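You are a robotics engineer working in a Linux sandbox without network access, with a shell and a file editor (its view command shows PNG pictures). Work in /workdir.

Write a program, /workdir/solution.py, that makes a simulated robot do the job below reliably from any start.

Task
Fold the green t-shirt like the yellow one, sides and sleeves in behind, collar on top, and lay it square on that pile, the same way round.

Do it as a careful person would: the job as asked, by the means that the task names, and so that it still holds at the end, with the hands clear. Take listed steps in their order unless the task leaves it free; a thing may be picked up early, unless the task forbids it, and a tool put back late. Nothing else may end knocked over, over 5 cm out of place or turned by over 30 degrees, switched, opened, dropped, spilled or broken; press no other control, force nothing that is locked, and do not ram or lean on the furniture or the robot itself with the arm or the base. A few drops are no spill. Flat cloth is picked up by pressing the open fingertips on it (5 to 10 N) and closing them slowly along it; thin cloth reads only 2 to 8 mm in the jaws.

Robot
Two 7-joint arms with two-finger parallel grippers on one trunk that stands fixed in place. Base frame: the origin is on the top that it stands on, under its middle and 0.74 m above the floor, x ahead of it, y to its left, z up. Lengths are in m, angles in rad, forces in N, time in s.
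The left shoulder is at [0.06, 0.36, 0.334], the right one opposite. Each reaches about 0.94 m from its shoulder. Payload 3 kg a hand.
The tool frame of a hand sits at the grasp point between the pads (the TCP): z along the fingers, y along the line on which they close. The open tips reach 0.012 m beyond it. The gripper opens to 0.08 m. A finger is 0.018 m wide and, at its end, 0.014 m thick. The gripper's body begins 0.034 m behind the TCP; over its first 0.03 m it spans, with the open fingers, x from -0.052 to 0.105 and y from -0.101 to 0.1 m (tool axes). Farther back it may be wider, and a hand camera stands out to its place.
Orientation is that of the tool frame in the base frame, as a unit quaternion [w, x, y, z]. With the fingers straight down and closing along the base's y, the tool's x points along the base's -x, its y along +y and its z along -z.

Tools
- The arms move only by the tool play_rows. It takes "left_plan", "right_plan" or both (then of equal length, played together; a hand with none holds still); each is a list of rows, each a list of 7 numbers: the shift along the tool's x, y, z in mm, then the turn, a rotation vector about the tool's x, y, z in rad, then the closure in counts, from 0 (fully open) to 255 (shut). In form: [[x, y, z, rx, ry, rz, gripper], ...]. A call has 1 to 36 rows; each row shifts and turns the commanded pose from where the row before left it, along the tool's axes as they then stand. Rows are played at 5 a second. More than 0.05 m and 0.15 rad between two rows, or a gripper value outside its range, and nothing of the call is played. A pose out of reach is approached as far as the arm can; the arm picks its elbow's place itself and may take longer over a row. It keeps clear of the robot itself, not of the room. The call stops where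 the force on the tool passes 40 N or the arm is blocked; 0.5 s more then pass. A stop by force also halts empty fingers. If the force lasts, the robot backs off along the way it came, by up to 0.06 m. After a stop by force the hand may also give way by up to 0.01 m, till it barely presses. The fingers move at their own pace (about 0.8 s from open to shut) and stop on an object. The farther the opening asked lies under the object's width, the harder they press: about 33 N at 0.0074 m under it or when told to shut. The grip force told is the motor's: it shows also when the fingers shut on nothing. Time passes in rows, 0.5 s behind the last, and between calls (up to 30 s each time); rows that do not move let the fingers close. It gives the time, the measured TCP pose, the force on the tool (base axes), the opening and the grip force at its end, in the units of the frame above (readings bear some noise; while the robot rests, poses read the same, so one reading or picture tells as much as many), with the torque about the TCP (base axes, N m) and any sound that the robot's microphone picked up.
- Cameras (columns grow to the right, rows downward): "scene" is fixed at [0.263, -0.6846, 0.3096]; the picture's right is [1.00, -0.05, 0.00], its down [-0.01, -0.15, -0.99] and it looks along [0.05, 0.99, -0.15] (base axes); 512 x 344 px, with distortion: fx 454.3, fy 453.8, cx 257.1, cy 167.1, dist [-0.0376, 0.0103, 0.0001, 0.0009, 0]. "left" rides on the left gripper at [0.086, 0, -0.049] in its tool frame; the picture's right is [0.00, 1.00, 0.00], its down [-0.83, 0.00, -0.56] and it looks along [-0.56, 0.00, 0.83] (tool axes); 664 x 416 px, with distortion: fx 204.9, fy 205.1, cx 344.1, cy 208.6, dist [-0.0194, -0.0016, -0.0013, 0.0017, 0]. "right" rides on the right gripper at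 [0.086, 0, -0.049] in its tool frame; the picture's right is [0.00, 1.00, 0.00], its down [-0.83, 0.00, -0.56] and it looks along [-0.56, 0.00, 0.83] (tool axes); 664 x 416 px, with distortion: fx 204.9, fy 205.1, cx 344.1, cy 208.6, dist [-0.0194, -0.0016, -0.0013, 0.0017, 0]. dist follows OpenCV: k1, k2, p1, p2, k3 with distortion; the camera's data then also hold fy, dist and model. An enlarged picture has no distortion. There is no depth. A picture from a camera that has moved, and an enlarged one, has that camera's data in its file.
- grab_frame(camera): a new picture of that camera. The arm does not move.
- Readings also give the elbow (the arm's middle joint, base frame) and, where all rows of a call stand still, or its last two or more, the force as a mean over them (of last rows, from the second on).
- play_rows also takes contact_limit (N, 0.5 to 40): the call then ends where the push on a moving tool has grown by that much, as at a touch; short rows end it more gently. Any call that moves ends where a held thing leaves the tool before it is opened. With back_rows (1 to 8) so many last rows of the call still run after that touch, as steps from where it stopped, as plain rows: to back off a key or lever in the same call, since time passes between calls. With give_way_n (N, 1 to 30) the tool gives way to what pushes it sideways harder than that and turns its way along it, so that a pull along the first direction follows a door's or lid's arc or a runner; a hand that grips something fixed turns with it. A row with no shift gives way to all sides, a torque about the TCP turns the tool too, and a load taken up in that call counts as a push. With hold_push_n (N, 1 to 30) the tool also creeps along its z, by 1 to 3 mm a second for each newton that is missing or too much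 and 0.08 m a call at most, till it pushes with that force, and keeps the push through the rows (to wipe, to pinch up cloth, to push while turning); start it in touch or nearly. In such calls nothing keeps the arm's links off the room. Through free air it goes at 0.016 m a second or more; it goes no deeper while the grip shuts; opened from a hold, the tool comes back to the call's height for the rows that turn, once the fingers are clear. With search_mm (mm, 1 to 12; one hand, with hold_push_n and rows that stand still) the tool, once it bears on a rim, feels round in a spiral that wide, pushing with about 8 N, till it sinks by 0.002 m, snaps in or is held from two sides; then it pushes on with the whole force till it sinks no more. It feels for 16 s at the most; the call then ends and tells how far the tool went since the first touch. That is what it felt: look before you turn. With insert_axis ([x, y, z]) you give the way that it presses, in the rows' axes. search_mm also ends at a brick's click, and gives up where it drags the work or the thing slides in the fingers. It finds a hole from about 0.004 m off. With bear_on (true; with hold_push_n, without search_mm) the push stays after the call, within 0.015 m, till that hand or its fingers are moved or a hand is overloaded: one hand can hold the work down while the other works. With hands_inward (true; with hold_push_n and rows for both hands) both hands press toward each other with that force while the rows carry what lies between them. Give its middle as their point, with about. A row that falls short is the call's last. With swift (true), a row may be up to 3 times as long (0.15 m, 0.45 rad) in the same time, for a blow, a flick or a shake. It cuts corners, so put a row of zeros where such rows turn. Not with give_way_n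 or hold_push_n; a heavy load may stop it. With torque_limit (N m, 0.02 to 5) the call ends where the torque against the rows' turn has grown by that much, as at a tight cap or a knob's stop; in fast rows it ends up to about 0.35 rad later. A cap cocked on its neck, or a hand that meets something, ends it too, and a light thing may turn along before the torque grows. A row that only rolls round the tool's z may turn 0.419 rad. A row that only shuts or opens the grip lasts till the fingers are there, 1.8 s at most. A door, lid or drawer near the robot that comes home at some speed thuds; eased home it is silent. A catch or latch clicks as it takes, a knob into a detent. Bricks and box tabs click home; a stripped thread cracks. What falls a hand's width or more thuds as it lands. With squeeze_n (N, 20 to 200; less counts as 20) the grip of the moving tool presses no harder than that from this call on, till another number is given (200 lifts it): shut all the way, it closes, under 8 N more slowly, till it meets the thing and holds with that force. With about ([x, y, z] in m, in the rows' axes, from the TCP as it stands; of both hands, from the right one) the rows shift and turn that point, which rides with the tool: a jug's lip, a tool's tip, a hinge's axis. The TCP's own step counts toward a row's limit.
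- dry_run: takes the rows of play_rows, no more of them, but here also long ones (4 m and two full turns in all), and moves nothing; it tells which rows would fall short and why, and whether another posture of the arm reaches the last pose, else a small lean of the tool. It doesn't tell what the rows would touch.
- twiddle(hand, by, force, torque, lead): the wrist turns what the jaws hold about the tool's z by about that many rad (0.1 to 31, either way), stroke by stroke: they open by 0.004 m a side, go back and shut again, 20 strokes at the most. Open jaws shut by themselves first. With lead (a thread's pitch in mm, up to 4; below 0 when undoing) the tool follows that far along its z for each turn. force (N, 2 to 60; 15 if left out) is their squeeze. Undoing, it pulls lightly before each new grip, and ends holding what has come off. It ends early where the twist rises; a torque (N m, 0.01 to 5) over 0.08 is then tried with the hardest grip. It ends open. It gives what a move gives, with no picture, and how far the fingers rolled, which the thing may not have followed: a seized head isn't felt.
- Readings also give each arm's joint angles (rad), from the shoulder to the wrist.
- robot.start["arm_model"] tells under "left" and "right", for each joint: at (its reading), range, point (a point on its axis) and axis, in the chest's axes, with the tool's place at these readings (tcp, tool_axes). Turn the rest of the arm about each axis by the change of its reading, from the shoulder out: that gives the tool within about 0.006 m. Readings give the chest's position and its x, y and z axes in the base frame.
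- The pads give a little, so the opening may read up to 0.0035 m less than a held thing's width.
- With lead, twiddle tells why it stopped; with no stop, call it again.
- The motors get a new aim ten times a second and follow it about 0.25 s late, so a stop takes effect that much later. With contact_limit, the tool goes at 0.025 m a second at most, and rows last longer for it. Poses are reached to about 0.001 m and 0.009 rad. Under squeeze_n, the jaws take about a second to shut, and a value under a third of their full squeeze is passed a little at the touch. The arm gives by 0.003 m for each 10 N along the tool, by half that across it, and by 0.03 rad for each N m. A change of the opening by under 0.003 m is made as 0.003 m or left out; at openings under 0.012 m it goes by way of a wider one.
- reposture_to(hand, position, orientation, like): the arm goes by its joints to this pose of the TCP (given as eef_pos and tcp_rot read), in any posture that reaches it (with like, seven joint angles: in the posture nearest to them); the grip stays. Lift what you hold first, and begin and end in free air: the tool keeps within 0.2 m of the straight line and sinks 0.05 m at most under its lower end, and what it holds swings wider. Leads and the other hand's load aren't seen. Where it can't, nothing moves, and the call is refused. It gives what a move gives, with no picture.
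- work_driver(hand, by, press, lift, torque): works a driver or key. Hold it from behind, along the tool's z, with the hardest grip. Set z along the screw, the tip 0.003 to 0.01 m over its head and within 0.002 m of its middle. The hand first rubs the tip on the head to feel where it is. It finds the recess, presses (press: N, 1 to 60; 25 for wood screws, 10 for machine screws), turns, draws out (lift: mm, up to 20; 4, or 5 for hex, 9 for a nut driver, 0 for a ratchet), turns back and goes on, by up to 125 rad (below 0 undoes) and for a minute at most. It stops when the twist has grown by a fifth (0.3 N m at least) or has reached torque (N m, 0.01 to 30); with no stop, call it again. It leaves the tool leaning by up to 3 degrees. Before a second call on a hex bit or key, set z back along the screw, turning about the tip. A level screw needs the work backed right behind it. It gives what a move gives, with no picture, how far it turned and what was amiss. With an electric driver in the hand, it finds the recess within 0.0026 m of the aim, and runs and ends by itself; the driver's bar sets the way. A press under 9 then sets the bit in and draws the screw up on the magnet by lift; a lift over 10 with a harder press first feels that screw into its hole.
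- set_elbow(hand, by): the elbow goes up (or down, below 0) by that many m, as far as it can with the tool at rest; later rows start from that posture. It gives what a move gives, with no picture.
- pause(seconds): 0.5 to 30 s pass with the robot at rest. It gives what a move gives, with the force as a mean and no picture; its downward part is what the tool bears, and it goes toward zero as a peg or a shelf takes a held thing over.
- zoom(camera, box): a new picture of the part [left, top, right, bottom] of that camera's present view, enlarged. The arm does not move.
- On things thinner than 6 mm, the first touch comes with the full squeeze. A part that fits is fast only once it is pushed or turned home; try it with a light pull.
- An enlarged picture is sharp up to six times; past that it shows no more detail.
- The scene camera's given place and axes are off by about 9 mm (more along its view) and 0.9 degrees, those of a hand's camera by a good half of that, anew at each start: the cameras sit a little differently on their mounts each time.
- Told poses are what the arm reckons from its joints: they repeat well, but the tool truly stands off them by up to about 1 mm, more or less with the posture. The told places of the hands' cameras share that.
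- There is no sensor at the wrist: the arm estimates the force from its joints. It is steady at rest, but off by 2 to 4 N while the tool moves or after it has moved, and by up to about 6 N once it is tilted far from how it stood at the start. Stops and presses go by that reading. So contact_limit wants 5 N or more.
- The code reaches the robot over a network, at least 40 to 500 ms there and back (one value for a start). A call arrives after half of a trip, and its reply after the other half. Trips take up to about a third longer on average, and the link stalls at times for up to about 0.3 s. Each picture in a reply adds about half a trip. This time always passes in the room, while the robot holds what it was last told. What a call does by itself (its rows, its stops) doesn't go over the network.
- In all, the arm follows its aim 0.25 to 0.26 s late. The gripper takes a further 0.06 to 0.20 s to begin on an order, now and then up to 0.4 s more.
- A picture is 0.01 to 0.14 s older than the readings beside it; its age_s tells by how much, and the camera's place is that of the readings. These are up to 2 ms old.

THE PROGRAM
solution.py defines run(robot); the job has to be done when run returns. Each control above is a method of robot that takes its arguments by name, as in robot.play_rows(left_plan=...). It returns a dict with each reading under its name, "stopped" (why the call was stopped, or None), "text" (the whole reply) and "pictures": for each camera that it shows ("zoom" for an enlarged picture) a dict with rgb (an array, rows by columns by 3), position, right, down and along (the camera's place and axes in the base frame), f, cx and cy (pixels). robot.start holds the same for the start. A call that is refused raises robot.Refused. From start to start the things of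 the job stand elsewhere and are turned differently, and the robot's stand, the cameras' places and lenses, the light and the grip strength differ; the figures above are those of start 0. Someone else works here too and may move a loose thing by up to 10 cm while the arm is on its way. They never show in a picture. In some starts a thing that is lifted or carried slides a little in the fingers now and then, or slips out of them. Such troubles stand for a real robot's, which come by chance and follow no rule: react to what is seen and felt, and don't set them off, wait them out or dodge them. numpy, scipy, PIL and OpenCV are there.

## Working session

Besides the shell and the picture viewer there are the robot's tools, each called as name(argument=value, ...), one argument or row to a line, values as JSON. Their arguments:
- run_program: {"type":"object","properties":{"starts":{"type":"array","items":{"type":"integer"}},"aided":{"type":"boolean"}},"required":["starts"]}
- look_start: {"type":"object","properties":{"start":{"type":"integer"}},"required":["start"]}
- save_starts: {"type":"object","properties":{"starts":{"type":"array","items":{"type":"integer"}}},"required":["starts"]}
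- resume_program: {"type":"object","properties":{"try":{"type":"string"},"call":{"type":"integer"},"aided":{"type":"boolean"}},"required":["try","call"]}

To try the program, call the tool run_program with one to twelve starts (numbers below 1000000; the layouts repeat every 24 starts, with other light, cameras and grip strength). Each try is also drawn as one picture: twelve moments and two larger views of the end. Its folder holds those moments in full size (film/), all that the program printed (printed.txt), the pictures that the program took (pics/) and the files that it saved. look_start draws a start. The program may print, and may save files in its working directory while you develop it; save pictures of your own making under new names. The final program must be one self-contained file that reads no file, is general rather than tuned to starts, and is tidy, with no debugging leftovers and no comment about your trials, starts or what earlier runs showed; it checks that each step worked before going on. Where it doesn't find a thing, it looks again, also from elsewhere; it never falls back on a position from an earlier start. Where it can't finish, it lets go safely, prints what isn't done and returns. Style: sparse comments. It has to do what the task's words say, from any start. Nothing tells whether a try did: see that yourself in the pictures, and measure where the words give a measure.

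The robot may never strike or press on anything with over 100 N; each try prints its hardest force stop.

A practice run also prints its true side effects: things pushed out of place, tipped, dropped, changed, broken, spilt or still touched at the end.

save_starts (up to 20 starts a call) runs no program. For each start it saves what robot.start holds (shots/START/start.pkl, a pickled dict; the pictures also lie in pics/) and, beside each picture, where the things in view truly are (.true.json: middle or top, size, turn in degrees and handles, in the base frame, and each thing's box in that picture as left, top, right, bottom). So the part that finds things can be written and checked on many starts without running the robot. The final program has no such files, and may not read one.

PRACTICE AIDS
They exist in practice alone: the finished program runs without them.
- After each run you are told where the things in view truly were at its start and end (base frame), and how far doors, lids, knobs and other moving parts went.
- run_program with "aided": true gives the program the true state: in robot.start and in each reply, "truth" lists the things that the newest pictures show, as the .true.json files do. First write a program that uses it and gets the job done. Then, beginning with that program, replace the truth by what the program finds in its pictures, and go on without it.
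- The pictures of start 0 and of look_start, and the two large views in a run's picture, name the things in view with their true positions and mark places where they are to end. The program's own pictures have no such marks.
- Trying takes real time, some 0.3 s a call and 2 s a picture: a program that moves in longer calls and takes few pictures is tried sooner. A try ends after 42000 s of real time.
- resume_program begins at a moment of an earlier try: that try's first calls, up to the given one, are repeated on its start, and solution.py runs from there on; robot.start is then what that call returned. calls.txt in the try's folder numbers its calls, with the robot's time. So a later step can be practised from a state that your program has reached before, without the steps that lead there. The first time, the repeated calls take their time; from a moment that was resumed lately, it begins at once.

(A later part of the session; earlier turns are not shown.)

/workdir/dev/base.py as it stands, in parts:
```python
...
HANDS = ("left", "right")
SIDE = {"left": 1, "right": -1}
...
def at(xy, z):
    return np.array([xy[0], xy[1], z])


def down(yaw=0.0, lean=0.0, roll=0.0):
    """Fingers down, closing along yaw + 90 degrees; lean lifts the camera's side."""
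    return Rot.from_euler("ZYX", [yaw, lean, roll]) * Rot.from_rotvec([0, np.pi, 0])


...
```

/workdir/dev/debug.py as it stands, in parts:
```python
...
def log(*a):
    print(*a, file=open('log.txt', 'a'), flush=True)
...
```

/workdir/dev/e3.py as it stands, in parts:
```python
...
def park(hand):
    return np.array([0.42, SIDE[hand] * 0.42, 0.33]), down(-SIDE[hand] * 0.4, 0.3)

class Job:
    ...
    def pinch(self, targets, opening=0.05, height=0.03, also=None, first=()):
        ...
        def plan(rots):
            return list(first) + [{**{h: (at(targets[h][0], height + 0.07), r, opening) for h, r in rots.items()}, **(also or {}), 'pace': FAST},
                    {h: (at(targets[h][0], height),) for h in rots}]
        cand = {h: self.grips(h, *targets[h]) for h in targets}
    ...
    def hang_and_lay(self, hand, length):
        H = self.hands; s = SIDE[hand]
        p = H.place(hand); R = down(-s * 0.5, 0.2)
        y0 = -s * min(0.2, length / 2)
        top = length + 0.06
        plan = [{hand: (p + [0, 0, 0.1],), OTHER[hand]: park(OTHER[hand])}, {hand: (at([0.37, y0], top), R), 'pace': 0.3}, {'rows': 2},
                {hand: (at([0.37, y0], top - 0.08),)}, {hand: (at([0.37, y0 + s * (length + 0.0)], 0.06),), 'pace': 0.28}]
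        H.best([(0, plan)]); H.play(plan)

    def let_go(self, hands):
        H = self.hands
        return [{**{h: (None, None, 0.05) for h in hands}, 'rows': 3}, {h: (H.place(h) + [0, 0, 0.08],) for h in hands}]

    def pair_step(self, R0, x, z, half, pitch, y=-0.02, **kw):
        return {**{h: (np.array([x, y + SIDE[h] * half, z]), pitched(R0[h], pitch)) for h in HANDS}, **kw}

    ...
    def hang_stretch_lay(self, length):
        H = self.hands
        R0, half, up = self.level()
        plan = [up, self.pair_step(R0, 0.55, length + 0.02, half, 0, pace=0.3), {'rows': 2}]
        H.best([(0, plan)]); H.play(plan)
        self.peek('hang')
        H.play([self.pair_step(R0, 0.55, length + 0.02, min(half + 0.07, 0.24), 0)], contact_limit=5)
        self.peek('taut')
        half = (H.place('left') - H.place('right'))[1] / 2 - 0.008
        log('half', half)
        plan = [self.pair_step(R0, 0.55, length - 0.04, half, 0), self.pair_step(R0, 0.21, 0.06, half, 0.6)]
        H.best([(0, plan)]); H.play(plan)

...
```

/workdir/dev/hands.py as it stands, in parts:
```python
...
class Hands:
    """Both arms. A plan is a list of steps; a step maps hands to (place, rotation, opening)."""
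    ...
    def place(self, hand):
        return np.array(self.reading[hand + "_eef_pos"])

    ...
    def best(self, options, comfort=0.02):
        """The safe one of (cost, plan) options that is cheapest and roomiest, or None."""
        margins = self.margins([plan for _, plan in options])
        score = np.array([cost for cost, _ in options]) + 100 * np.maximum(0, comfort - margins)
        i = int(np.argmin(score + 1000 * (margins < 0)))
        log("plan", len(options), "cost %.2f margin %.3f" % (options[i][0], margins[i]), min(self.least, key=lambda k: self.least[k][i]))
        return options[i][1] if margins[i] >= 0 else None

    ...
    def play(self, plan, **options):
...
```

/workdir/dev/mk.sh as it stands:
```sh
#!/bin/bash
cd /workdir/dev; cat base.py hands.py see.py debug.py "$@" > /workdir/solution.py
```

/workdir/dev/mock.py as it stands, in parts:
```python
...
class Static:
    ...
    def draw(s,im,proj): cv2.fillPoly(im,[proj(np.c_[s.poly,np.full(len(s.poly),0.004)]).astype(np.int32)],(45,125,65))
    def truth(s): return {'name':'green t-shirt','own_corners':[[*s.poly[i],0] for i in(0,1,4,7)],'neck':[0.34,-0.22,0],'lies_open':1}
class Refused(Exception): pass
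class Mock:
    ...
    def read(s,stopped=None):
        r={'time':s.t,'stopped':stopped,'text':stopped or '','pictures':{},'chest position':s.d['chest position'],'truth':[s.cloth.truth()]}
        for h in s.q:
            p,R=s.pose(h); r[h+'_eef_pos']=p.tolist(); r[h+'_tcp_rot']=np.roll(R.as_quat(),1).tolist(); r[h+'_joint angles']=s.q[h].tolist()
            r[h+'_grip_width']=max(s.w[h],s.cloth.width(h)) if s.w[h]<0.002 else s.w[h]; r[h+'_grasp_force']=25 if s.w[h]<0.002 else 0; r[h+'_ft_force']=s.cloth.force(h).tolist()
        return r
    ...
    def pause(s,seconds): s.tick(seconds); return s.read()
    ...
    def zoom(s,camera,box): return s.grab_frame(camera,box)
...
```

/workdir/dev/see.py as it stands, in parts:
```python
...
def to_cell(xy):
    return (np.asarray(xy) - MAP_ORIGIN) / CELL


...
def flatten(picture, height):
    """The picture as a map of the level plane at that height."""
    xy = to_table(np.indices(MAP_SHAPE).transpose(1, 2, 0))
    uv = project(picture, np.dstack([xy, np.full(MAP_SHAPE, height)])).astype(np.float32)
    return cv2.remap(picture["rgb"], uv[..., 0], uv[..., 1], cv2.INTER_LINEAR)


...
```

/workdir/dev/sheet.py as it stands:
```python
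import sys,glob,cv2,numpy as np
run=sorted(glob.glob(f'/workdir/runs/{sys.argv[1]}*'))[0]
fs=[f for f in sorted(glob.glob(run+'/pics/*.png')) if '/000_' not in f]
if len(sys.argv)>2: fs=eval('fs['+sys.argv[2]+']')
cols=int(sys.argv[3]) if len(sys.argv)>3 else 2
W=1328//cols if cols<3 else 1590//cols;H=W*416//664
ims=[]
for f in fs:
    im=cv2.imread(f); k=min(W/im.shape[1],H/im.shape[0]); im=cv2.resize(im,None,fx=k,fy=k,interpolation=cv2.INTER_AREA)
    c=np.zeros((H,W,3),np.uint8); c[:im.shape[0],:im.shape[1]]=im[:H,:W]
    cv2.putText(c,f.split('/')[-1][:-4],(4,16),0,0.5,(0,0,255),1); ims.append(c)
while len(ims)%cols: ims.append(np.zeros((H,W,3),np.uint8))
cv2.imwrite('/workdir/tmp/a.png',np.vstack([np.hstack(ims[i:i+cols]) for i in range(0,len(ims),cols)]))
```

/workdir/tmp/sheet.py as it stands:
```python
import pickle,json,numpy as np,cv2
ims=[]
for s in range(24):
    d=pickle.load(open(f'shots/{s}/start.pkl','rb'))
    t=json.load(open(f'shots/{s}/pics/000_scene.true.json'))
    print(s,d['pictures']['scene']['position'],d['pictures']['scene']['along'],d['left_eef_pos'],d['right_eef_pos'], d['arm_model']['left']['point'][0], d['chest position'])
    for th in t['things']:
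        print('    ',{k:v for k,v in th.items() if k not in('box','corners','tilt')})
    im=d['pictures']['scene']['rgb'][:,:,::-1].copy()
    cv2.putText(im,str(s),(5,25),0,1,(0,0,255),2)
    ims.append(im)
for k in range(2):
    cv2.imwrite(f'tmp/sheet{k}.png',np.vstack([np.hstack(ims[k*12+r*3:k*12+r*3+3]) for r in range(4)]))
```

```bash
cd /workdir; python3 - <<'E'
s=open('dev/e3.py').read()
s=s.replace("np.array([0.42, SIDE[hand] * 0.42, 0.33])","np.array([0.44, SIDE[hand] * 0.50, 0.33])")
s=s.replace("""{h: (at(targets[h][0], height),) for h in rots}]""","""{h: (at(targets[h][0], 0.016) - r.apply([0, 0, height - 0.016]),) for h, r in rots.items()}]""")
s=s.replace("y0 = -s * min(0.2, length / 2)","y0 = -s * (length - 0.27)")
s=s.replace("{h: (H.place(h) + [0, 0, 0.08],) for h in hands}]","{h: (H.place(h) + [0.06 * (H.place(h)[0] < 0.3), 0, 0.08],) for h in hands}]")
s=s.replace("self.pair_step(R0, 0.21, 0.06, half, 0.6)]","self.pair_step(R0, 0.2 + max(0, half - 0.15) * 0.6, 0.055, half, 0.6)]")
s=s.replace("y=-0.02, **kw","y=0.0, **kw")
open('dev/e3.py','w').write(s)
E
dev/mk.sh e3.py; python3 dev/mock.py static 0 1 2; grep -h plan runs/m_start1/log.txt | xargs -d'\n' echo
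```

```text
start 0 sim 58 real 2 
start 1 sim 56 real 2 
start 2 sim 58 real 2 
plan 1 cost 0.00 margin 0.050 left reach plan 15 cost 0.00 margin 0.050 left reach plan 1 cost 0.00 margin 0.019 right joints plan 1 cost 0.00 margin 0.019 right joints plan 15 cost 1.55 margin 0.015 left joints plan 1 cost 0.00 margin 0.010 left joints plan 1 cost 0.00 margin 0.028 left joints plan 1 cost 0.00 margin 0.039 right joints plan 36 cost 0.00 margin 0.028 left mast plan 1 cost 0.00 margin 0.028 left mast plan 1 cost 0.00 margin 0.014 right joints plan 1 cost 0.00 margin 0.014 right joints plan 36 cost 2.60 margin -0.003 right joints plan 36 cost 0.30 margin -0.090 arms plan 1 cost 0.00 margin 0.050 left reach
```

run_program(
  starts=[0,1,2,3,4,5,6,7,8,9,10,11],
  aided=true,
)

```text
start 0: the program ran to its end; ended at 112 s after 32 calls; force stops 0; side effects: none; picture: runs/007_start0/film.png
truly, at the start (base frame, m): green t-shirt middle [0.217, 0.018, 0.022], its own corners (two of the hem, then the upper outer ends) [[0.268, 0.04, 0.003], [0.212, 0.013, 0.002], [0.185, 0.081, 0.001], [0.258, -0.098, 0.002]], the middle of its top edge [0.17, -0.016, 0.002], 22% lying open; folded yellow t-shirt middle [0.319, 0.435, 0.031], turned 91.0 degrees; folded cream t-shirt middle [0.32, 0.443, 0.01], turned 89.0 degrees
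truly, at the end (base frame, m): green t-shirt middle [0.284, 0.04, 0.008], its own corners (two of the hem, then the upper outer ends) [[0.147, -0.138, 0.003], [0.385, -0.107, 0.003], [0.524, 0.114, 0.005], [0.194, 0.086, 0.001]], the middle of its top edge [0.292, 0.23, 0.002], 76% lying open

start 1: the program ran to its end; ended at 39 s after 13 calls; force stops 0; side effects: none; picture: runs/007_start1/film.png
truly, at the start (base frame, m): green t-shirt middle [0.287, 0.081, 0.022], its own corners (two of the hem, then the upper outer ends) [[0.34, 0.098, 0.003], [0.282, 0.076, 0.002], [0.262, 0.147, 0.001], [0.315, -0.038, 0.002]], the middle of its top edge [0.236, 0.053, 0.002], 22% lying open; folded yellow t-shirt middle [0.319, 0.435, 0.031], turned 91.0 degrees; folded cream t-shirt middle [0.32, 0.443, 0.01], turned 89.0 degrees
truly, at the end (base frame, m): green t-shirt middle [0.365, -0.135, 0.019], its own corners (two of the hem, then the upper outer ends) [[0.362, -0.102, 0.002], [0.389, -0.098, 0.008], [0.433, -0.153, 0.001], [0.266, -0.005, 0.002]], the middle of its top edge [0.375, -0.037, 0.01], 30% lying open

start 2: the program ran to its end; ended at 44 s after 11 calls; force stops 0; side effects: kid tee is still touched; picture: runs/007_start2/film.png
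truly, at the start (base frame, m): green t-shirt middle [0.321, 0.067, 0.022], its own corners (two of the hem, then the upper outer ends) [[0.362, 0.105, 0.003], [0.319, 0.06, 0.002], [0.271, 0.116, 0.001], [0.398, -0.029, 0.002]], the middle of its top edge [0.288, 0.02, 0.002], 22% lying open; folded yellow t-shirt middle [0.319, 0.435, 0.031], turned 91.0 degrees; folded cream t-shirt middle [0.32, 0.443, 0.01], turned 89.0 degrees
truly, at the end (base frame, m): green t-shirt middle [0.346, -0.134, 0.015], its own corners (two of the hem, then the upper outer ends) [[0.415, -0.13, 0.015], [0.371, -0.046, 0.002], [0.332, 0.056, 0.002], [0.428, -0.125, 0.001]], the middle of its top edge [0.288, -0.055, 0.002], 32% lying open; folded yellow t-shirt middle [0.319, 0.435, 0.031], turned 91.0 degrees; folded cream t-shirt middle [0.32, 0.443, 0.01], turned 89.0 degrees

start 3: the program ran to its end; ended at 98 s after 32 calls; force stops 0; side effects: none; picture: runs/007_start3/film.png
truly, at the start (base frame, m): green t-shirt middle [0.267, -0.006, 0.022], its own corners (two of the hem, then the upper outer ends) [[0.321, 0.008, 0.003], [0.262, -0.01, 0.002], [0.247, 0.061, 0.001], [0.289, -0.127, 0.001]], the middle of its top edge [0.216, -0.031, 0.002], 22% lying open; folded yellow t-shirt middle [0.319, 0.435, 0.031], turned 91.0 degrees; folded cream t-shirt middle [0.32, 0.443, 0.01], turned 89.0 degrees
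truly, at the end (base frame, m): green t-shirt middle [0.257, -0.031, 0.009], its own corners (two of the hem, then the upper outer ends) [[0.42, -0.223, 0.005], [0.487, 0.076, 0.002], [0.205, 0.186, 0.001], [0.18, -0.201, 0.002]], the middle of its top edge [0.191, 0.017, 0.002], 75% lying open

start 4: the program ran to its end; ended at 97 s after 32 calls; force stops 0; side effects: none; picture: runs/007_start4/film.png
truly, at the start (base frame, m): green t-shirt middle [0.274, 0.058, 0.022], its own corners (two of the hem, then the upper outer ends) [[0.329, 0.066, 0.003], [0.269, 0.054, 0.002], [0.26, 0.127, 0.001], [0.284, -0.064, 0.002]], the middle of its top edge [0.22, 0.038, 0.002], 22% lying open; folded yellow t-shirt middle [0.319, 0.435, 0.031], turned 91.0 degrees; folded cream t-shirt middle [0.32, 0.443, 0.01], turned 89.0 degrees
truly, at the end (base frame, m): green t-shirt middle [0.283, 0.002, 0.01], its own corners (two of the hem, then the upper outer ends) [[0.447, 0.005, 0.011], [0.519, -0.11, 0.008], [0.184, -0.21, 0.001], [0.146, 0.117, 0.029]], the middle of its top edge [0.152, 0.015, 0.002], 67% lying open

start 5: the program ran to its end; ended at 35 s after 11 calls; force stops 0; side effects: none; picture: runs/007_start5/film.png
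truly, at the start (base frame, m): green t-shirt middle [0.297, 0.069, 0.022], its own corners (two of the hem, then the upper outer ends) [[0.344, 0.099, 0.003], [0.294, 0.063, 0.002], [0.256, 0.126, 0.001], [0.356, -0.039, 0.002]], the middle of its top edge [0.256, 0.028, 0.002], 22% lying open; folded yellow t-shirt middle [0.319, 0.435, 0.031], turned 91.0 degrees; folded cream t-shirt middle [0.32, 0.443, 0.01], turned 89.0 degrees
truly, at the end (base frame, m): green t-shirt middle [0.341, -0.138, 0.019], its own corners (two of the hem, then the upper outer ends) [[0.364, -0.129, 0.014], [0.344, -0.066, 0.009], [0.381, 0.04, 0.01], [0.426, -0.111, 0.004]], the middle of its top edge [0.305, -0.097, 0.001], 29% lying open

start 6: the program ran to its end; ended at 58 s after 16 calls; force stops 0; side effects: kid tee is still touched; picture: runs/007_start6/film.png
truly, at the start (base frame, m): green t-shirt middle [0.277, 0.017, 0.022], its own corners (two of the hem, then the upper outer ends) [[0.32, 0.053, 0.003], [0.274, 0.011, 0.002], [0.23, 0.069, 0.001], [0.348, -0.083, 0.002]], the middle of its top edge [0.241, -0.028, 0.002], 22% lying open; folded yellow t-shirt middle [0.319, 0.435, 0.031], turned 91.0 degrees; folded cream t-shirt middle [0.32, 0.443, 0.01], turned 89.0 degrees
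truly, at the end (base frame, m): green t-shirt middle [0.359, 0.048, 0.016], its own corners (two of the hem, then the upper outer ends) [[0.368, -0.196, 0.002], [0.453, -0.009, 0.002], [0.375, 0.284, 0.037], [0.343, -0.103, 0.001]], the middle of its top edge [0.428, 0.115, 0.002], 37% lying open; folded yellow t-shirt middle [0.319, 0.435, 0.031], turned 91.0 degrees; folded cream t-shirt middle [0.32, 0.443, 0.01], turned 89.0 degrees

start 7: the program ran to its end; ended at 54 s after 22 calls; force stops 0; side effects: none; picture: runs/007_start7/film.png
truly, at the start (base frame, m): green t-shirt middle [0.251, 0.119, 0.022], its own corners (two of the hem, then the upper outer ends) [[0.301, 0.144, 0.003], [0.247, 0.113, 0.002], [0.216, 0.18, 0.001], [0.299, 0.006, 0.002]], the middle of its top edge [0.206, 0.083, 0.002], 22% lying open; folded yellow t-shirt middle [0.319, 0.535, 0.031], turned 91.0 degrees; folded cream t-shirt middle [0.319, 0.544, 0.01], turned 89.0 degrees
truly, at the end (base frame, m): green t-shirt middle [0.4, 0.212, 0.022], its own corners (two of the hem, then the upper outer ends) [[0.377, 0.243, 0.002], [0.475, 0.199, 0.01], [0.415, 0.25, 0.005], [0.286, 0.187, 0.001]], the middle of its top edge [0.324, 0.235, 0.045], 25% lying open

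start 8: the program ran to its end; ended at 46 s after 11 calls; force stops 0; side effects: kid tee is still touched; picture: runs/007_start8/film.png
truly, at the start (base frame, m): green t-shirt middle [0.313, 0.056, 0.022], its own corners (two of the hem, then the upper outer ends) [[0.368, 0.061, 0.003], [0.307, 0.052, 0.002], [0.303, 0.126, 0.001], [0.315, -0.067, 0.002]], the middle of its top edge [0.258, 0.039, 0.002], 22% lying open; folded yellow t-shirt middle [0.319, 0.435, 0.031], turned 91.0 degrees; folded cream t-shirt middle [0.32, 0.443, 0.01], turned 89.0 degrees
truly, at the end (base frame, m): green t-shirt middle [0.338, -0.124, 0.016], its own corners (two of the hem, then the upper outer ends) [[0.41, -0.138, 0.009], [0.371, -0.044, 0.005], [0.355, 0.06, 0.008], [0.394, -0.154, 0.001]], the middle of its top edge [0.282, -0.032, 0.002], 33% lying open; folded yellow t-shirt middle [0.319, 0.435, 0.031], turned 91.0 degrees; folded cream t-shirt middle [0.32, 0.443, 0.01], turned 89.0 degrees

start 9: the program ran to its end; ended at 127 s after 39 calls; force stops 0; side effects: none; picture: runs/007_start9/film.png
truly, at the start (base frame, m): green t-shirt middle [0.22, -0.069, 0.022], its own corners (two of the hem, then the upper outer ends) [[0.264, -0.035, 0.003], [0.217, -0.076, 0.002], [0.174, -0.016, 0.001], [0.288, -0.172, 0.002]], the middle of its top edge [0.183, -0.114, 0.002], 22% lying open
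truly, at the end (base frame, m): green t-shirt middle [0.288, -0.035, 0.008], its own corners (two of the hem, then the upper outer ends) [[0.351, -0.229, 0.002], [0.244, -0.156, 0.006], [0.206, 0.144, 0.02], [0.526, -0.045, 0.003]], the middle of its top edge [0.352, 0.143, 0.004], 70% lying open

start 10: the program ran to its end; ended at 99 s after 34 calls; force stops 0; side effects: none; picture: runs/007_start10/film.png
truly, at the start (base frame, m): green t-shirt middle [0.273, 0.108, 0.022], its own corners (two of the hem, then the upper outer ends) [[0.319, 0.139, 0.003], [0.269, 0.101, 0.002], [0.23, 0.164, 0.001], [0.335, 0.002, 0.002]], the middle of its top edge [0.233, 0.066, 0.002], 22% lying open; folded yellow t-shirt middle [0.319, 0.435, 0.031], turned 91.0 degrees; folded cream t-shirt middle [0.32, 0.443, 0.01], turned 89.0 degrees
truly, at the end (base frame, m): green t-shirt middle [0.299, -0.003, 0.011], its own corners (two of the hem, then the upper outer ends) [[0.277, 0.18, 0.011], [0.393, 0.147, 0.002], [0.472, -0.053, 0.016], [0.249, -0.122, 0.015]], the middle of its top edge [0.253, -0.169, 0.002], 64% lying open

start 11: the program ran to its end; ended at 126 s after 36 calls; force stops 1, the hardest at 59 N; side effects: kid tee is still touched; picture: runs/007_start11/film.png
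truly, at the start (base frame, m): green t-shirt middle [0.323, -0.104, 0.022], its own corners (two of the hem, then the upper outer ends) [[0.376, -0.086, 0.003], [0.319, -0.11, 0.002], [0.296, -0.04, 0.001], [0.356, -0.223, 0.001]], the middle of its top edge [0.274, -0.135, 0.002], 22% lying open
truly, at the end (base frame, m): green t-shirt middle [0.285, 0.062, 0.008], its own corners (two of the hem, then the upper outer ends) [[0.128, -0.066, 0.01], [0.158, 0.052, 0.002], [0.445, 0.051, 0.001], [0.187, 0.133, 0.001]], the middle of its top edge [0.405, 0.175, 0.002], 56% lying open; folded yellow t-shirt middle [0.314, 0.348, 0.031], turned 96.0 degrees; folded cream t-shirt middle [0.315, 0.348, 0.01], turned 91.0 degrees
```

```bash
cd /workdir; cat > dev/tops.py <<'E'
import sys,glob,pickle
exec(open('/workdir/dev/base.py').read()); exec(open('/workdir/dev/see.py').read())
# usage: tops.py RUN starts [slice] [scale]
run=sys.argv[1]; starts=sys.argv[2].split(','); sl=sys.argv[3] if len(sys.argv)>3 else ':'; k=float(sys.argv[4]) if len(sys.argv)>4 else 0.75
rows=[]
for s in starts:
    d=sorted(glob.glob(f'/workdir/runs/{run}_start{s}'))[0]; row=[]
    for f in eval("sorted(glob.glob(d+'/p*_top*.pkl'))["+sl+"]"):
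        p,t=pickle.load(open(f,'rb')); im=flatten(p,0.005)[:,:,::-1].copy()
        if t:
            for c,col in zip(t['own_corners']+[t['neck']],[(0,0,255),(0,140,255),(255,255,0),(255,100,0),(255,255,255)]):
                cv2.circle(im,tuple(to_cell(c[:2])[::-1].astype(int)),3,col,-1)
        im=im[20:310,165:505]; im=cv2.resize(im,None,fx=k,fy=k,interpolation=cv2.INTER_AREA if k<1 else cv2.INTER_CUBIC)
        cv2.putText(im,s+':'+f.split('/')[-1][1:3],(3,14),0,0.45,(255,255,255),1); row.append(im)
    rows.append(row)
if len(sys.argv)>5:
    c=int(sys.argv[5]); a=sum(rows,[]); rows=[a[i:i+c] for i in range(0,len(a),c)]
n=max(map(len,rows)); z=np.zeros_like(next(r for r in rows if r)[0])
cv2.imwrite('/workdir/tmp/a.png',np.vstack([np.hstack(r+[z]*(n-len(r))) for r in rows]))
E
python3 dev/tops.py 007 0,3,4,9,10,11 1: 0.8; for s in 0 3 9 11; do tail -1 runs/007_start$s/log.txt >/dev/null; grep -o "t=[0-9.]* real=[0-9]*" runs/007_start$s/log.txt | tail -1; done; cut -c1-175 runs/007_start3/log.txt | grep -v -E "^pic|^plan"| sed 's/ q=\[[^]]*\]\?//g'
```

```text
t=111.2 real=2869
t=98.2 real=2783
t=127.0 real=3492
t=125.4 real=3498
  t=1.6 real=7 n=5 swift l:[0.363 0.029 0.531] miss=0.001 w=0.0799 F=[0.9 2.4 0. ] r:[ 0.44  -0.5    0.331] miss=0.001 w=0.0799 F=[ 1.5 
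  t=5.0 real=103 n=9 swift l:[0.436 0.499 0.328] miss=0.005 w=0.0799 F=[ 0.4 -0.1 -0.2] r:[ 0.285 -0.083  0.039] miss=0.002 w=0.0599 F=[
  t=8.6 real=389 n=6 hold_push_n r:[ 0.287 -0.093  0.024] miss=0.019 w=0.0037 F=[0.2 0.6 8.6]
  t=14.2 real=616 n=25 swift l:[0.44 0.5  0.33] miss=0.001 w=0.0799 F=[ 1.   0.1 -1.1] r:[ 0.369 -0.272  0.058] miss=0.003 w=0.0037 F=[ 
  t=16.2 real=702 n=7 swift l:[0.362 0.03  0.529] miss=0.003 w=0.0799 F=[ 2.   1.8 -0.6]
length 0.3271719578448006
  t=20.2 real=789 n=13 swift l:[0.382 0.013 0.03 ] miss=0.005 w=0.0503 F=[0.  0.2 0.6] r:[ 0.44  -0.5    0.331] miss=0.001 w=0.0496 F=[-
  t=28.4 real=1141 n=6 hold_push_n l:[0.383 0.011 0.016] miss=0.014 w=0.0033 F=[ 0.7 -1.3  6.5]
  t=35.1 real=1379 n=26 swift l:[0.37  0.271 0.059] miss=0.001 w=0.0033 F=[ 0.2 -0.4 -0.2] r:[ 0.439 -0.5    0.33 ] miss=0.001 w=0.0496 
  t=37.2 real=1450 n=7 swift r:[ 0.363 -0.03   0.53 ] miss=0.001 w=0.0496 F=[ 0.4 -5.7  0.2]
length 0.4467771032629134
  t=39.5 real=1520 n=8 swift r:[ 0.368 -0.134  0.029] miss=0.002 w=0.0496 F=[ 1.1 -0.8 -0.9]
  t=47.1 real=1761 n=6 hold_push_n r:[ 0.364 -0.133  0.017] miss=0.013 w=0.0022 F=[ 0.8 -4.1 10. ]
  t=50.0 real=1822 n=11  l:[0.3   0.202 0.34 ] miss=0.001 w=0.0033 F=[ 0.   0.9 -1.1] r:[ 0.3   -0.202  0.338] miss=0.002 w=0.0022 F=[ 1
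  t=52.7 real=1875 n=9  l:[0.479 0.201 0.04 ] miss=0.001 w=0.0033 F=[-0.9  0.8 -0.5] r:[ 0.479 -0.201  0.04 ] miss=0.001 w=0.0022 F=[ 0.
  t=56.1 real=1909 n=11 swift l:[0.362 0.031 0.531] miss=0.002 w=0.0503 F=[ 2.1  2.  -1.1] r:[ 0.44 -0.5   0.33] miss=0.001 w=0.0503 F=[
C [ 0.258 -0.078] E [0.476 0.238] 0.38390102891240085
  t=58.9 real=1925 n=9 swift l:[0.459 0.203 0.03 ] miss=0.004 w=0.0503 F=[-0.5  0.6 -0.8] r:[ 0.292 -0.061  0.028] miss=0.003 w=0.0503 F
  t=66.5 real=2139 n=6 hold_push_n l:[0.459 0.201 0.015] miss=0.014 w=0.0037 F=[-0.3 -0.3  6.6] r:[ 0.293 -0.061  0.016] miss=0.013 w=0.
  t=69.8 real=2250 n=12 swift l:[0.552 0.157 0.435] miss=0.005 w=0.0037 F=[-1.4 -1.8 -0.8] r:[ 0.55  -0.154  0.437] miss=0.004 w=0.0052 
  t=71.3 real=2297 n=2 contact_limit l:[0.551 0.166 0.437] miss=0.059 w=0.0037 F=[-0.6 -4.2 -0.7] r:[ 0.55  -0.162  0.437] miss=0.063 w=
    !! ["stopped in row 1 (left hand): the force on the tool changed by as much as was asked; the commanded pose now lies on the row's line, as far along as the tool got"]
half 0.156
  t=74.8 real=2403 n=13  l:[0.204 0.157 0.054] miss=0.001 w=0.0037 F=[1.9 0.1 1.2] r:[ 0.204 -0.159  0.055] miss=0.003 w=0.0052 F=[ 1.8 -0.5 -0
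  t=79.1 real=2454 n=15 swift l:[0.365 0.031 0.531] miss=0.002 w=0.0496 F=[ 1.6  0.2 -0.9] r:[ 0.443 -0.499  0.33 ] miss=0.003 w=0.0503 
pair (np.float64(0.49475399418852667), array([ 0.417, -0.206]), array([0.479, 0.071]), (0, 1))
  t=81.6 real=2471 n=8 swift l:[0.449 0.048 0.03 ] miss=0.003 w=0.0396 F=[ 0.2 -0.4  0.4] r:[ 0.398 -0.175  0.03 ] miss=0.002 w=0.0403 F
  t=93.4 real=2716 n=6 hold_push_n l:[0.451 0.047 0.015] miss=0.016 w=0.0000 F=[-0.3  0.3  6. ] r:[ 0.399 -0.175  0.016] miss=0.014 w=0.
pair failed
  t=98.2 real=2783 n=11 swift l:[0.363 0.031 0.528] miss=0.003 w=0.0500 F=[ 0.8  0.7 -0.7] r:[ 0.438 -0.498  0.329] miss=0.003 w=0.0500 
```

View /workdir/tmp/a.png

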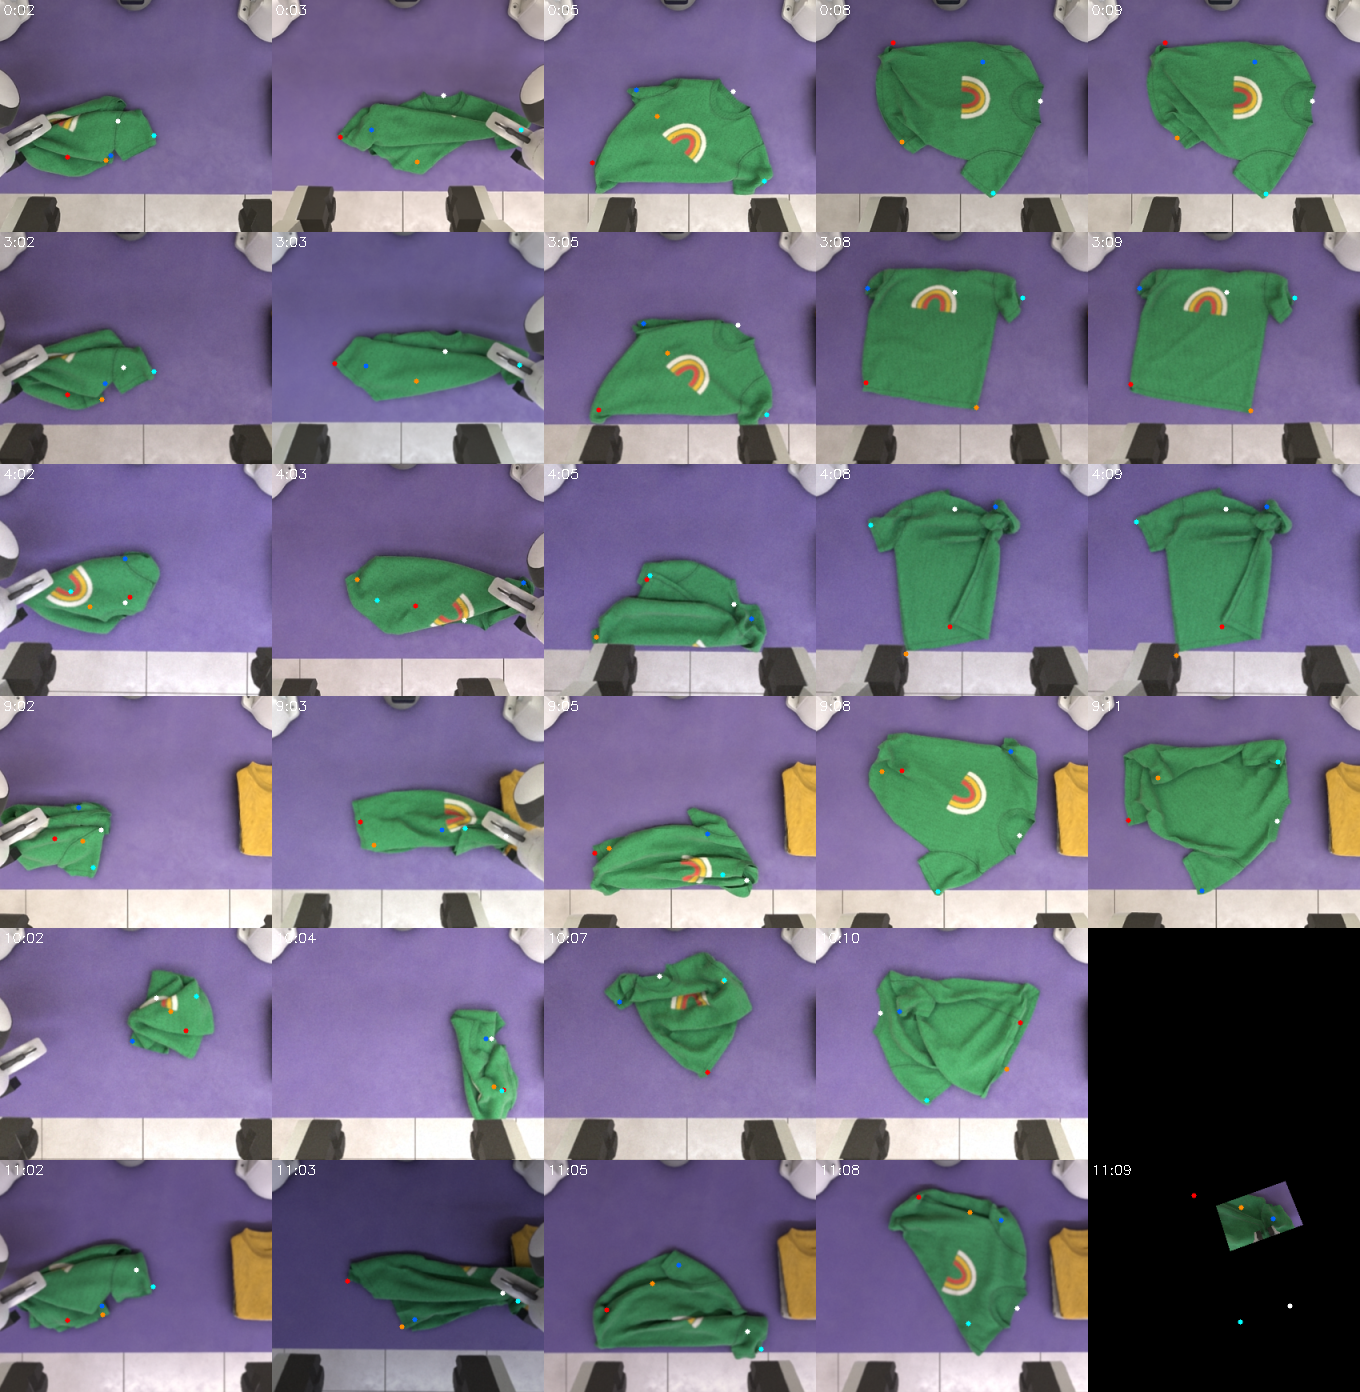

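```bash
cd /workdir; python3 - <<'E'
import re
for s in range(12):
    L=open(f'runs/007_start{s}/log.txt').read().split('\n'); pt=0; pr=0; out=[]
    for l in L:
        m=re.match(r'  t=([\d.]+) real=(\d+)',l)
        if m:
            t=float(m[1])
            if 'hold_push' in l:
                out.append('%.1fs('%(t-pt)+' '.join('%s z%s w%.1f F%s'%(h,z.split()[-1].lstrip('0.'),float(w)*1000,F.split()[-1]) for h,z,w,F in re.findall(r'([lr]):\[([^\]]*)\] miss=\S+ w=(\S+) F=\[([^\]]*)\]',l))+')')
            pt=t
        if '!!' in l and 'changed by as much' not in l: out.append(l.strip()[:200])
        if 'margin -' in l: out.append(l)
    print(s,' | '.join(out))
E
python3 dev/tops.py 007 1,2,5,6,7,8 1: 0.7 6
```

```text
0 4.1s(r z25 w4.3 F5.2) | 13.3s(l z15 w3.7 F8.1) | 7.9s(r z17 w3.2 F8.1) | 7.8s(l z18 w3.5 F8.1 r z15 w4.5 F8.4) | 3.2s(l z16 w0.0 F1.6 r z16 w0.0 F7.4)
1 2.1s(r z38 w0.0 F1.) | 7.8s(r z26 w3.2 F8.1) | 2.9s(l z2 w0.0 F1.3) | 2.0s(l z23 w0.0 F-0.2)
2 3.9s(r z25 w2.2 F6.) | 7.5s(l z15 w0.1 F7.7) | 2.9s(l z18 w0.0 F1.7)
3 3.6s(r z24 w3.7 F8.6) | 8.2s(l z16 w3.3 F6.5) | 7.6s(r z17 w2.2 F10.) | 7.6s(l z15 w3.7 F6.6 r z16 w5.9 F8.5) | 11.8s(l z15 w0.0 F6. r z16 w0.0 F8.3)
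4 11.8s(r z24 w2.9 F8.1) | 3.6s(l z17 w4.7 F8.4) | 9.0s(r z15 w4.6 F6.8) | 3.9s(l z19 w3.6 F8.3 r z19 w2.9 F7.5) | 3.0s(l z15 w0.0 F8.3 r z18 w3.2 F7.4)
5 12.0s(r z23 w4.2 F8.7) | 2.0s(l z21 w0.0 F0.9) | 2.0s(l z23 w0.0 F0.2)
6 7.2s(r z24 w2.9 F7.4) | 9.6s(l z17 w7.7 F7.4) | 2.7s(r z17 w0.0 F0.) | 2.7s(r z2 w0.0 F0.6)
7 2.6s(r z3 w0.0 F0.3) | 2.0s(r z41 w0.0 F0.6) | 3.2s(l z26 w11.3 F7.4) | !! ['left hand out of reach, approached as far as the arm can: row 8 (row 8: the arm would meet the other arm; short by 0.038 m and 0.087 rad)'] | 2.0s(l z213 w0.0 F0.8 r z141 w0.0 F0.) | plan 36 cost 1.05 margin -0.047 arms | plan 36 cost 1.35 margin -0.068 arms
8 5.5s(r z26 w2.0 F6.5) | 7.9s(l z16 w0.0 F6.6) | 7.7s(l z16 w0.0 F7.1)
9 4.2s(r z2 w0.0 F7.3) | 3.6s(r z26 w7.5 F6.9) | 12.0s(l z2 w3.2 F7.1) | 5.2s(r z18 w3.7 F7.7) | 8.0s(l z16 w4.5 F8.2 r z18 w4.0 F7.5) | 7.8s(l z15 w1.8 F12.7 r z18 w2.5 F15.1)
10 8.1s(r z21 w0.0 F7.3) | 3.0s(r z32 w0.0 F1.3) | 3.8s(l z28 w8.6 F8.) | 8.5s(l z23 w9.7 F9.6 r z18 w4.1 F8.5) | plan 1 cost 0.00 margin -0.007 arms | plan 1 cost 0.00 margin -0.043 left reach | 3.9s(l z17 w2.4 F6.7 r z19 w3.5 F9.3)
11 2.3s(r z38 w0.0 F-1.) | 4.5s(r z27 w1.9 F6.9) | 3.5s(l z19 w6.8 F7.6) | 3.5s(r z16 w0.0 F6.9) | 12.7s(r z16 w2.5 F8.4) | 12.9s(l z18 w6.5 F7.6 r z15 w3.4 F7.9) | 3.4s(l z19 w3.1 F9.4 r z18 w0.0 F6.7) | !! ['the right forearm leant on something, up to 32 N', 'hardest press of base, trunk or arm so far: 31 N'] | !! ['the right forearm leant on something, up to 32 N', 'hardest press of base, trunk or arm so far: 31 N', 'stops so far: 1, the hardest at 59 N', 'stopped in row 1 (right hand): the force on the too
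```

View /workdir/tmp/a.png

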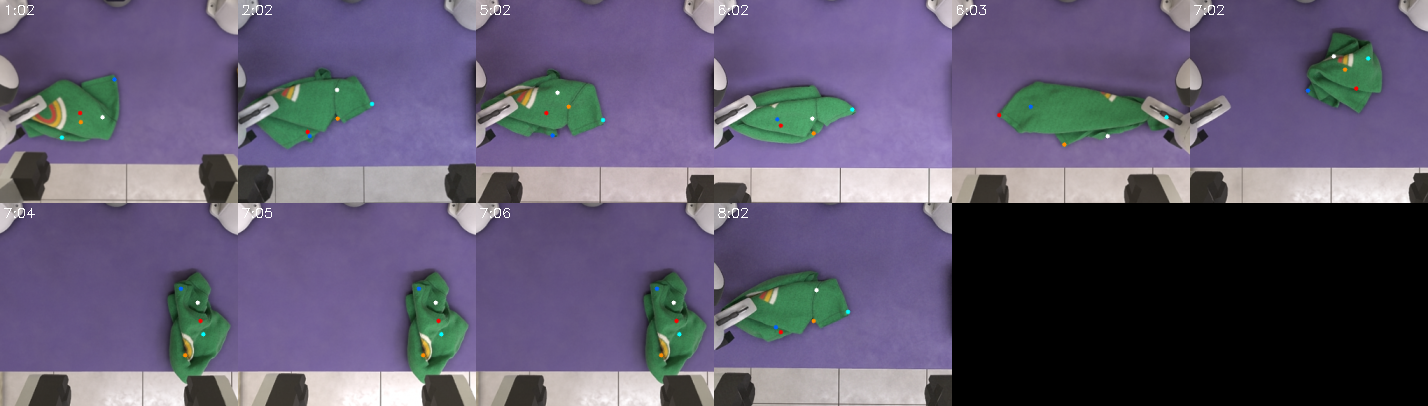

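```bash
cd /workdir; cat runs/007_start3/calls.txt | tail -9; cat > solution.py <<'E'
import time,os
def run(robot):
    print(os.getcwd(), time.time(), list(robot.start))
    robot.pause(seconds=6)
    print(time.time())
E
```

```text
24 71.3 s play_rows
25 71.4 s grab_frame
26 74.8 s play_rows
27 79.1 s play_rows
28 79.2 s zoom
29 81.6 s play_rows
30 93.4 s play_rows
31 98.2 s play_rows
32 98.2 s zoom
```

resume_program(
  try="004_start0",
  call=6,
)

```text
start 0: the program ran to its end; ended at 14 s after 1 calls; force stops 0; side effects: none; picture: runs/008_start0/film.png
truly, at the start (base frame, m): green t-shirt middle [0.217, 0.018, 0.022], its own corners (two of the hem, then the upper outer ends) [[0.268, 0.04, 0.003], [0.212, 0.013, 0.002], [0.185, 0.081, 0.001], [0.258, -0.098, 0.002]], the middle of its top edge [0.17, -0.016, 0.002], 22% lying open; folded yellow t-shirt middle [0.319, 0.435, 0.031], turned 91.0 degrees; folded cream t-shirt middle [0.32, 0.443, 0.01], turned 89.0 degrees
truly, at the end (base frame, m): green t-shirt middle [0.217, 0.018, 0.022], its own corners (two of the hem, then the upper outer ends) [[0.268, 0.04, 0.003], [0.212, 0.013, 0.002], [0.185, 0.081, 0.001], [0.258, -0.098, 0.002]], the middle of its top edge [0.17, -0.016, 0.002], 22% lying open
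/workdir/runs/008_start0 1798584544.2154276 ['stopped', 'text', 'time', 'left_eef_pos', 'left_tcp_rot', 'left_ft_force', 'left_moment', 'left_grip_width', 'left_grasp_force', 'left_joint angles', 'left_elbow', 'right_eef_pos', 'right_tcp_rot', 'right_ft_force', 'right_moment', 'right_grip_width', 'right_grasp_force', 'right_joint angles', 'right_elbow', "left joints allow a turn about the tool's z of", "right joints allow a turn about the tool's z of", 'chest position', 'chest axes', 'pictures', 'arm_model']
1798584571.9607942
```

resume_program(
  try="004_start0",
  call=6,
)

```text
start 0: the program ran to its end; ended at 14 s after 1 calls; force stops 0; side effects: none; picture: runs/009_start0/film.png
truly, at the start (base frame, m): green t-shirt middle [0.217, 0.018, 0.022], its own corners (two of the hem, then the upper outer ends) [[0.268, 0.04, 0.003], [0.212, 0.013, 0.002], [0.185, 0.081, 0.001], [0.258, -0.098, 0.002]], the middle of its top edge [0.17, -0.016, 0.002], 22% lying open; folded yellow t-shirt middle [0.319, 0.435, 0.031], turned 91.0 degrees; folded cream t-shirt middle [0.32, 0.443, 0.01], turned 89.0 degrees
truly, at the end (base frame, m): green t-shirt middle [0.217, 0.018, 0.022], its own corners (two of the hem, then the upper outer ends) [[0.268, 0.04, 0.003], [0.212, 0.013, 0.002], [0.185, 0.081, 0.001], [0.258, -0.098, 0.002]], the middle of its top edge [0.17, -0.016, 0.002], 22% lying open
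/workdir/runs/009_start0 1798584622.3778982 ['stopped', 'text', 'time', 'left_eef_pos', 'left_tcp_rot', 'left_ft_force', 'left_moment', 'left_grip_width', 'left_grasp_force', 'left_joint angles', 'left_elbow', 'right_eef_pos', 'right_tcp_rot', 'right_ft_force', 'right_moment', 'right_grip_width', 'right_grasp_force', 'right_joint angles', 'right_elbow', "left joints allow a turn about the tool's z of", "right joints allow a turn about the tool's z of", 'chest position', 'chest axes', 'pictures', 'arm_model']
1798584649.0838668
```

```bash
cd /workdir; cat > dev/e4.py <<'E'

def run(robot):
    H = Hands(robot)
    spots = {'left': ([0.449, 0.048], 0.6 + np.pi, 0.04), 'right': ([0.398, -0.175], 1.02, 0.07)}
    rot = {h: down(SIDE[h] * ((SIDE[h] * (c - np.pi / 2) + 2.3) % np.pi - 2.3)) for h, (_, c, _) in spots.items()}
    spots['right'] = ([0.385, -0.165], 0, 0.07)
    plan = [{**{h: (at(spots[h][0], 0.09), rot[h], spots[h][2]) for h in HANDS}, 'pace': 0.4}, {h: (at(spots[h][0], 0.019),) for h in HANDS}]
    H.best([(0, plan)]); H.play(plan)
    H.play([{'left': (), 'right': (), 'rows': 4}], hold_push_n=8)
    def pics():
        for h in HANDS: robot.zoom(camera=h, box=[234, 210, 454, 348])
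    pics()
    for f in (0.7, 0.4, 0.0):
        H.play([{**{h: (None, None, spots[h][2] * f) for h in HANDS}, 'rows': 3}], hold_push_n=8)
        pics()
    H.play([{h: (H.place(h) + [0, 0, 0.04],) for h in HANDS}]); pics()
E
dev/mk.sh e4.py; python3 dev/mock.py static 3
```

```text
start 3 sim 17 real 1 
```

resume_program(
  try="007_start3",
  call=28,
  aided=true,
)

```text
start 3: the program ran to its end; ended at 96 s after 16 calls; force stops 0; side effects: kid tee is still touched; picture: runs/010_start3/film.png
truly, at the start (base frame, m): green t-shirt middle [0.267, -0.006, 0.022], its own corners (two of the hem, then the upper outer ends) [[0.321, 0.008, 0.003], [0.262, -0.01, 0.002], [0.247, 0.061, 0.001], [0.289, -0.127, 0.001]], the middle of its top edge [0.216, -0.031, 0.002], 22% lying open; folded yellow t-shirt middle [0.319, 0.435, 0.031], turned 91.0 degrees; folded cream t-shirt middle [0.32, 0.443, 0.01], turned 89.0 degrees
truly, at the end (base frame, m): green t-shirt middle [0.26, -0.029, 0.016], its own corners (two of the hem, then the upper outer ends) [[0.418, -0.203, 0.045], [0.452, 0.062, 0.017], [0.205, 0.186, 0.001], [0.18, -0.201, 0.001]], the middle of its top edge [0.192, 0.018, 0.002], 67% lying open; folded yellow t-shirt middle [0.319, 0.435, 0.031], turned 91.0 degrees; folded cream t-shirt middle [0.32, 0.443, 0.01], turned 89.0 degrees
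```

```bash
cd /workdir; sed 's/ q=\[[^]]*\]//g' runs/010_start3/log.txt; python3 dev/sheet.py 010 : 4
```

```text
plan 1 cost 0.00 margin -0.018 right reach
  t=82.0 real=1553 n=8 swift l:[0.447 0.047 0.019] miss=0.002 w=0.0396 F=[-0.7 -0.8 -0.4] r:[ 0.384 -0.164  0.018] miss=0.002 w=0.0699 F=[ 1.7 -0.6  0.9]
  t=83.4 real=1587 n=4 hold_push_n l:[0.448 0.047 0.015] miss=0.005 w=0.0396 F=[-4.3  0.7  9.9] r:[ 0.384 -0.164  0.015] miss=0.003 w=0.0699 F=[ 3.6 -2.8  4.5]
  t=86.1 real=1666 n=3 hold_push_n l:[0.448 0.047 0.015] miss=0.000 w=0.0274 F=[-3.4  0.7 10.5] r:[ 0.385 -0.164  0.015] miss=0.001 w=0.0488 F=[ 2.  -2.1  7.1]
  t=88.2 real=1716 n=3 hold_push_n l:[0.448 0.046 0.014] miss=0.001 w=0.0148 F=[-1.8 -1.9  7.6] r:[ 0.385 -0.164  0.015] miss=0.000 w=0.0266 F=[ 2.8 -0.5  6.6]
  t=94.6 real=1866 n=3 hold_push_n l:[0.448 0.046 0.014] miss=0.000 w=0.0056 F=[-2.2 -0.6  8. ] r:[ 0.385 -0.164  0.015] miss=0.000 w=0.0074 F=[ 3.6 -0.4  8.1]
  t=96.1 real=1904 n=1  l:[0.446 0.047 0.05 ] miss=0.005 w=0.0033 F=[-0.6 -3.3 -0.6] r:[ 0.385 -0.164  0.052] miss=0.003 w=0.0044 F=[ 2.7 -0.7  1.4]
```

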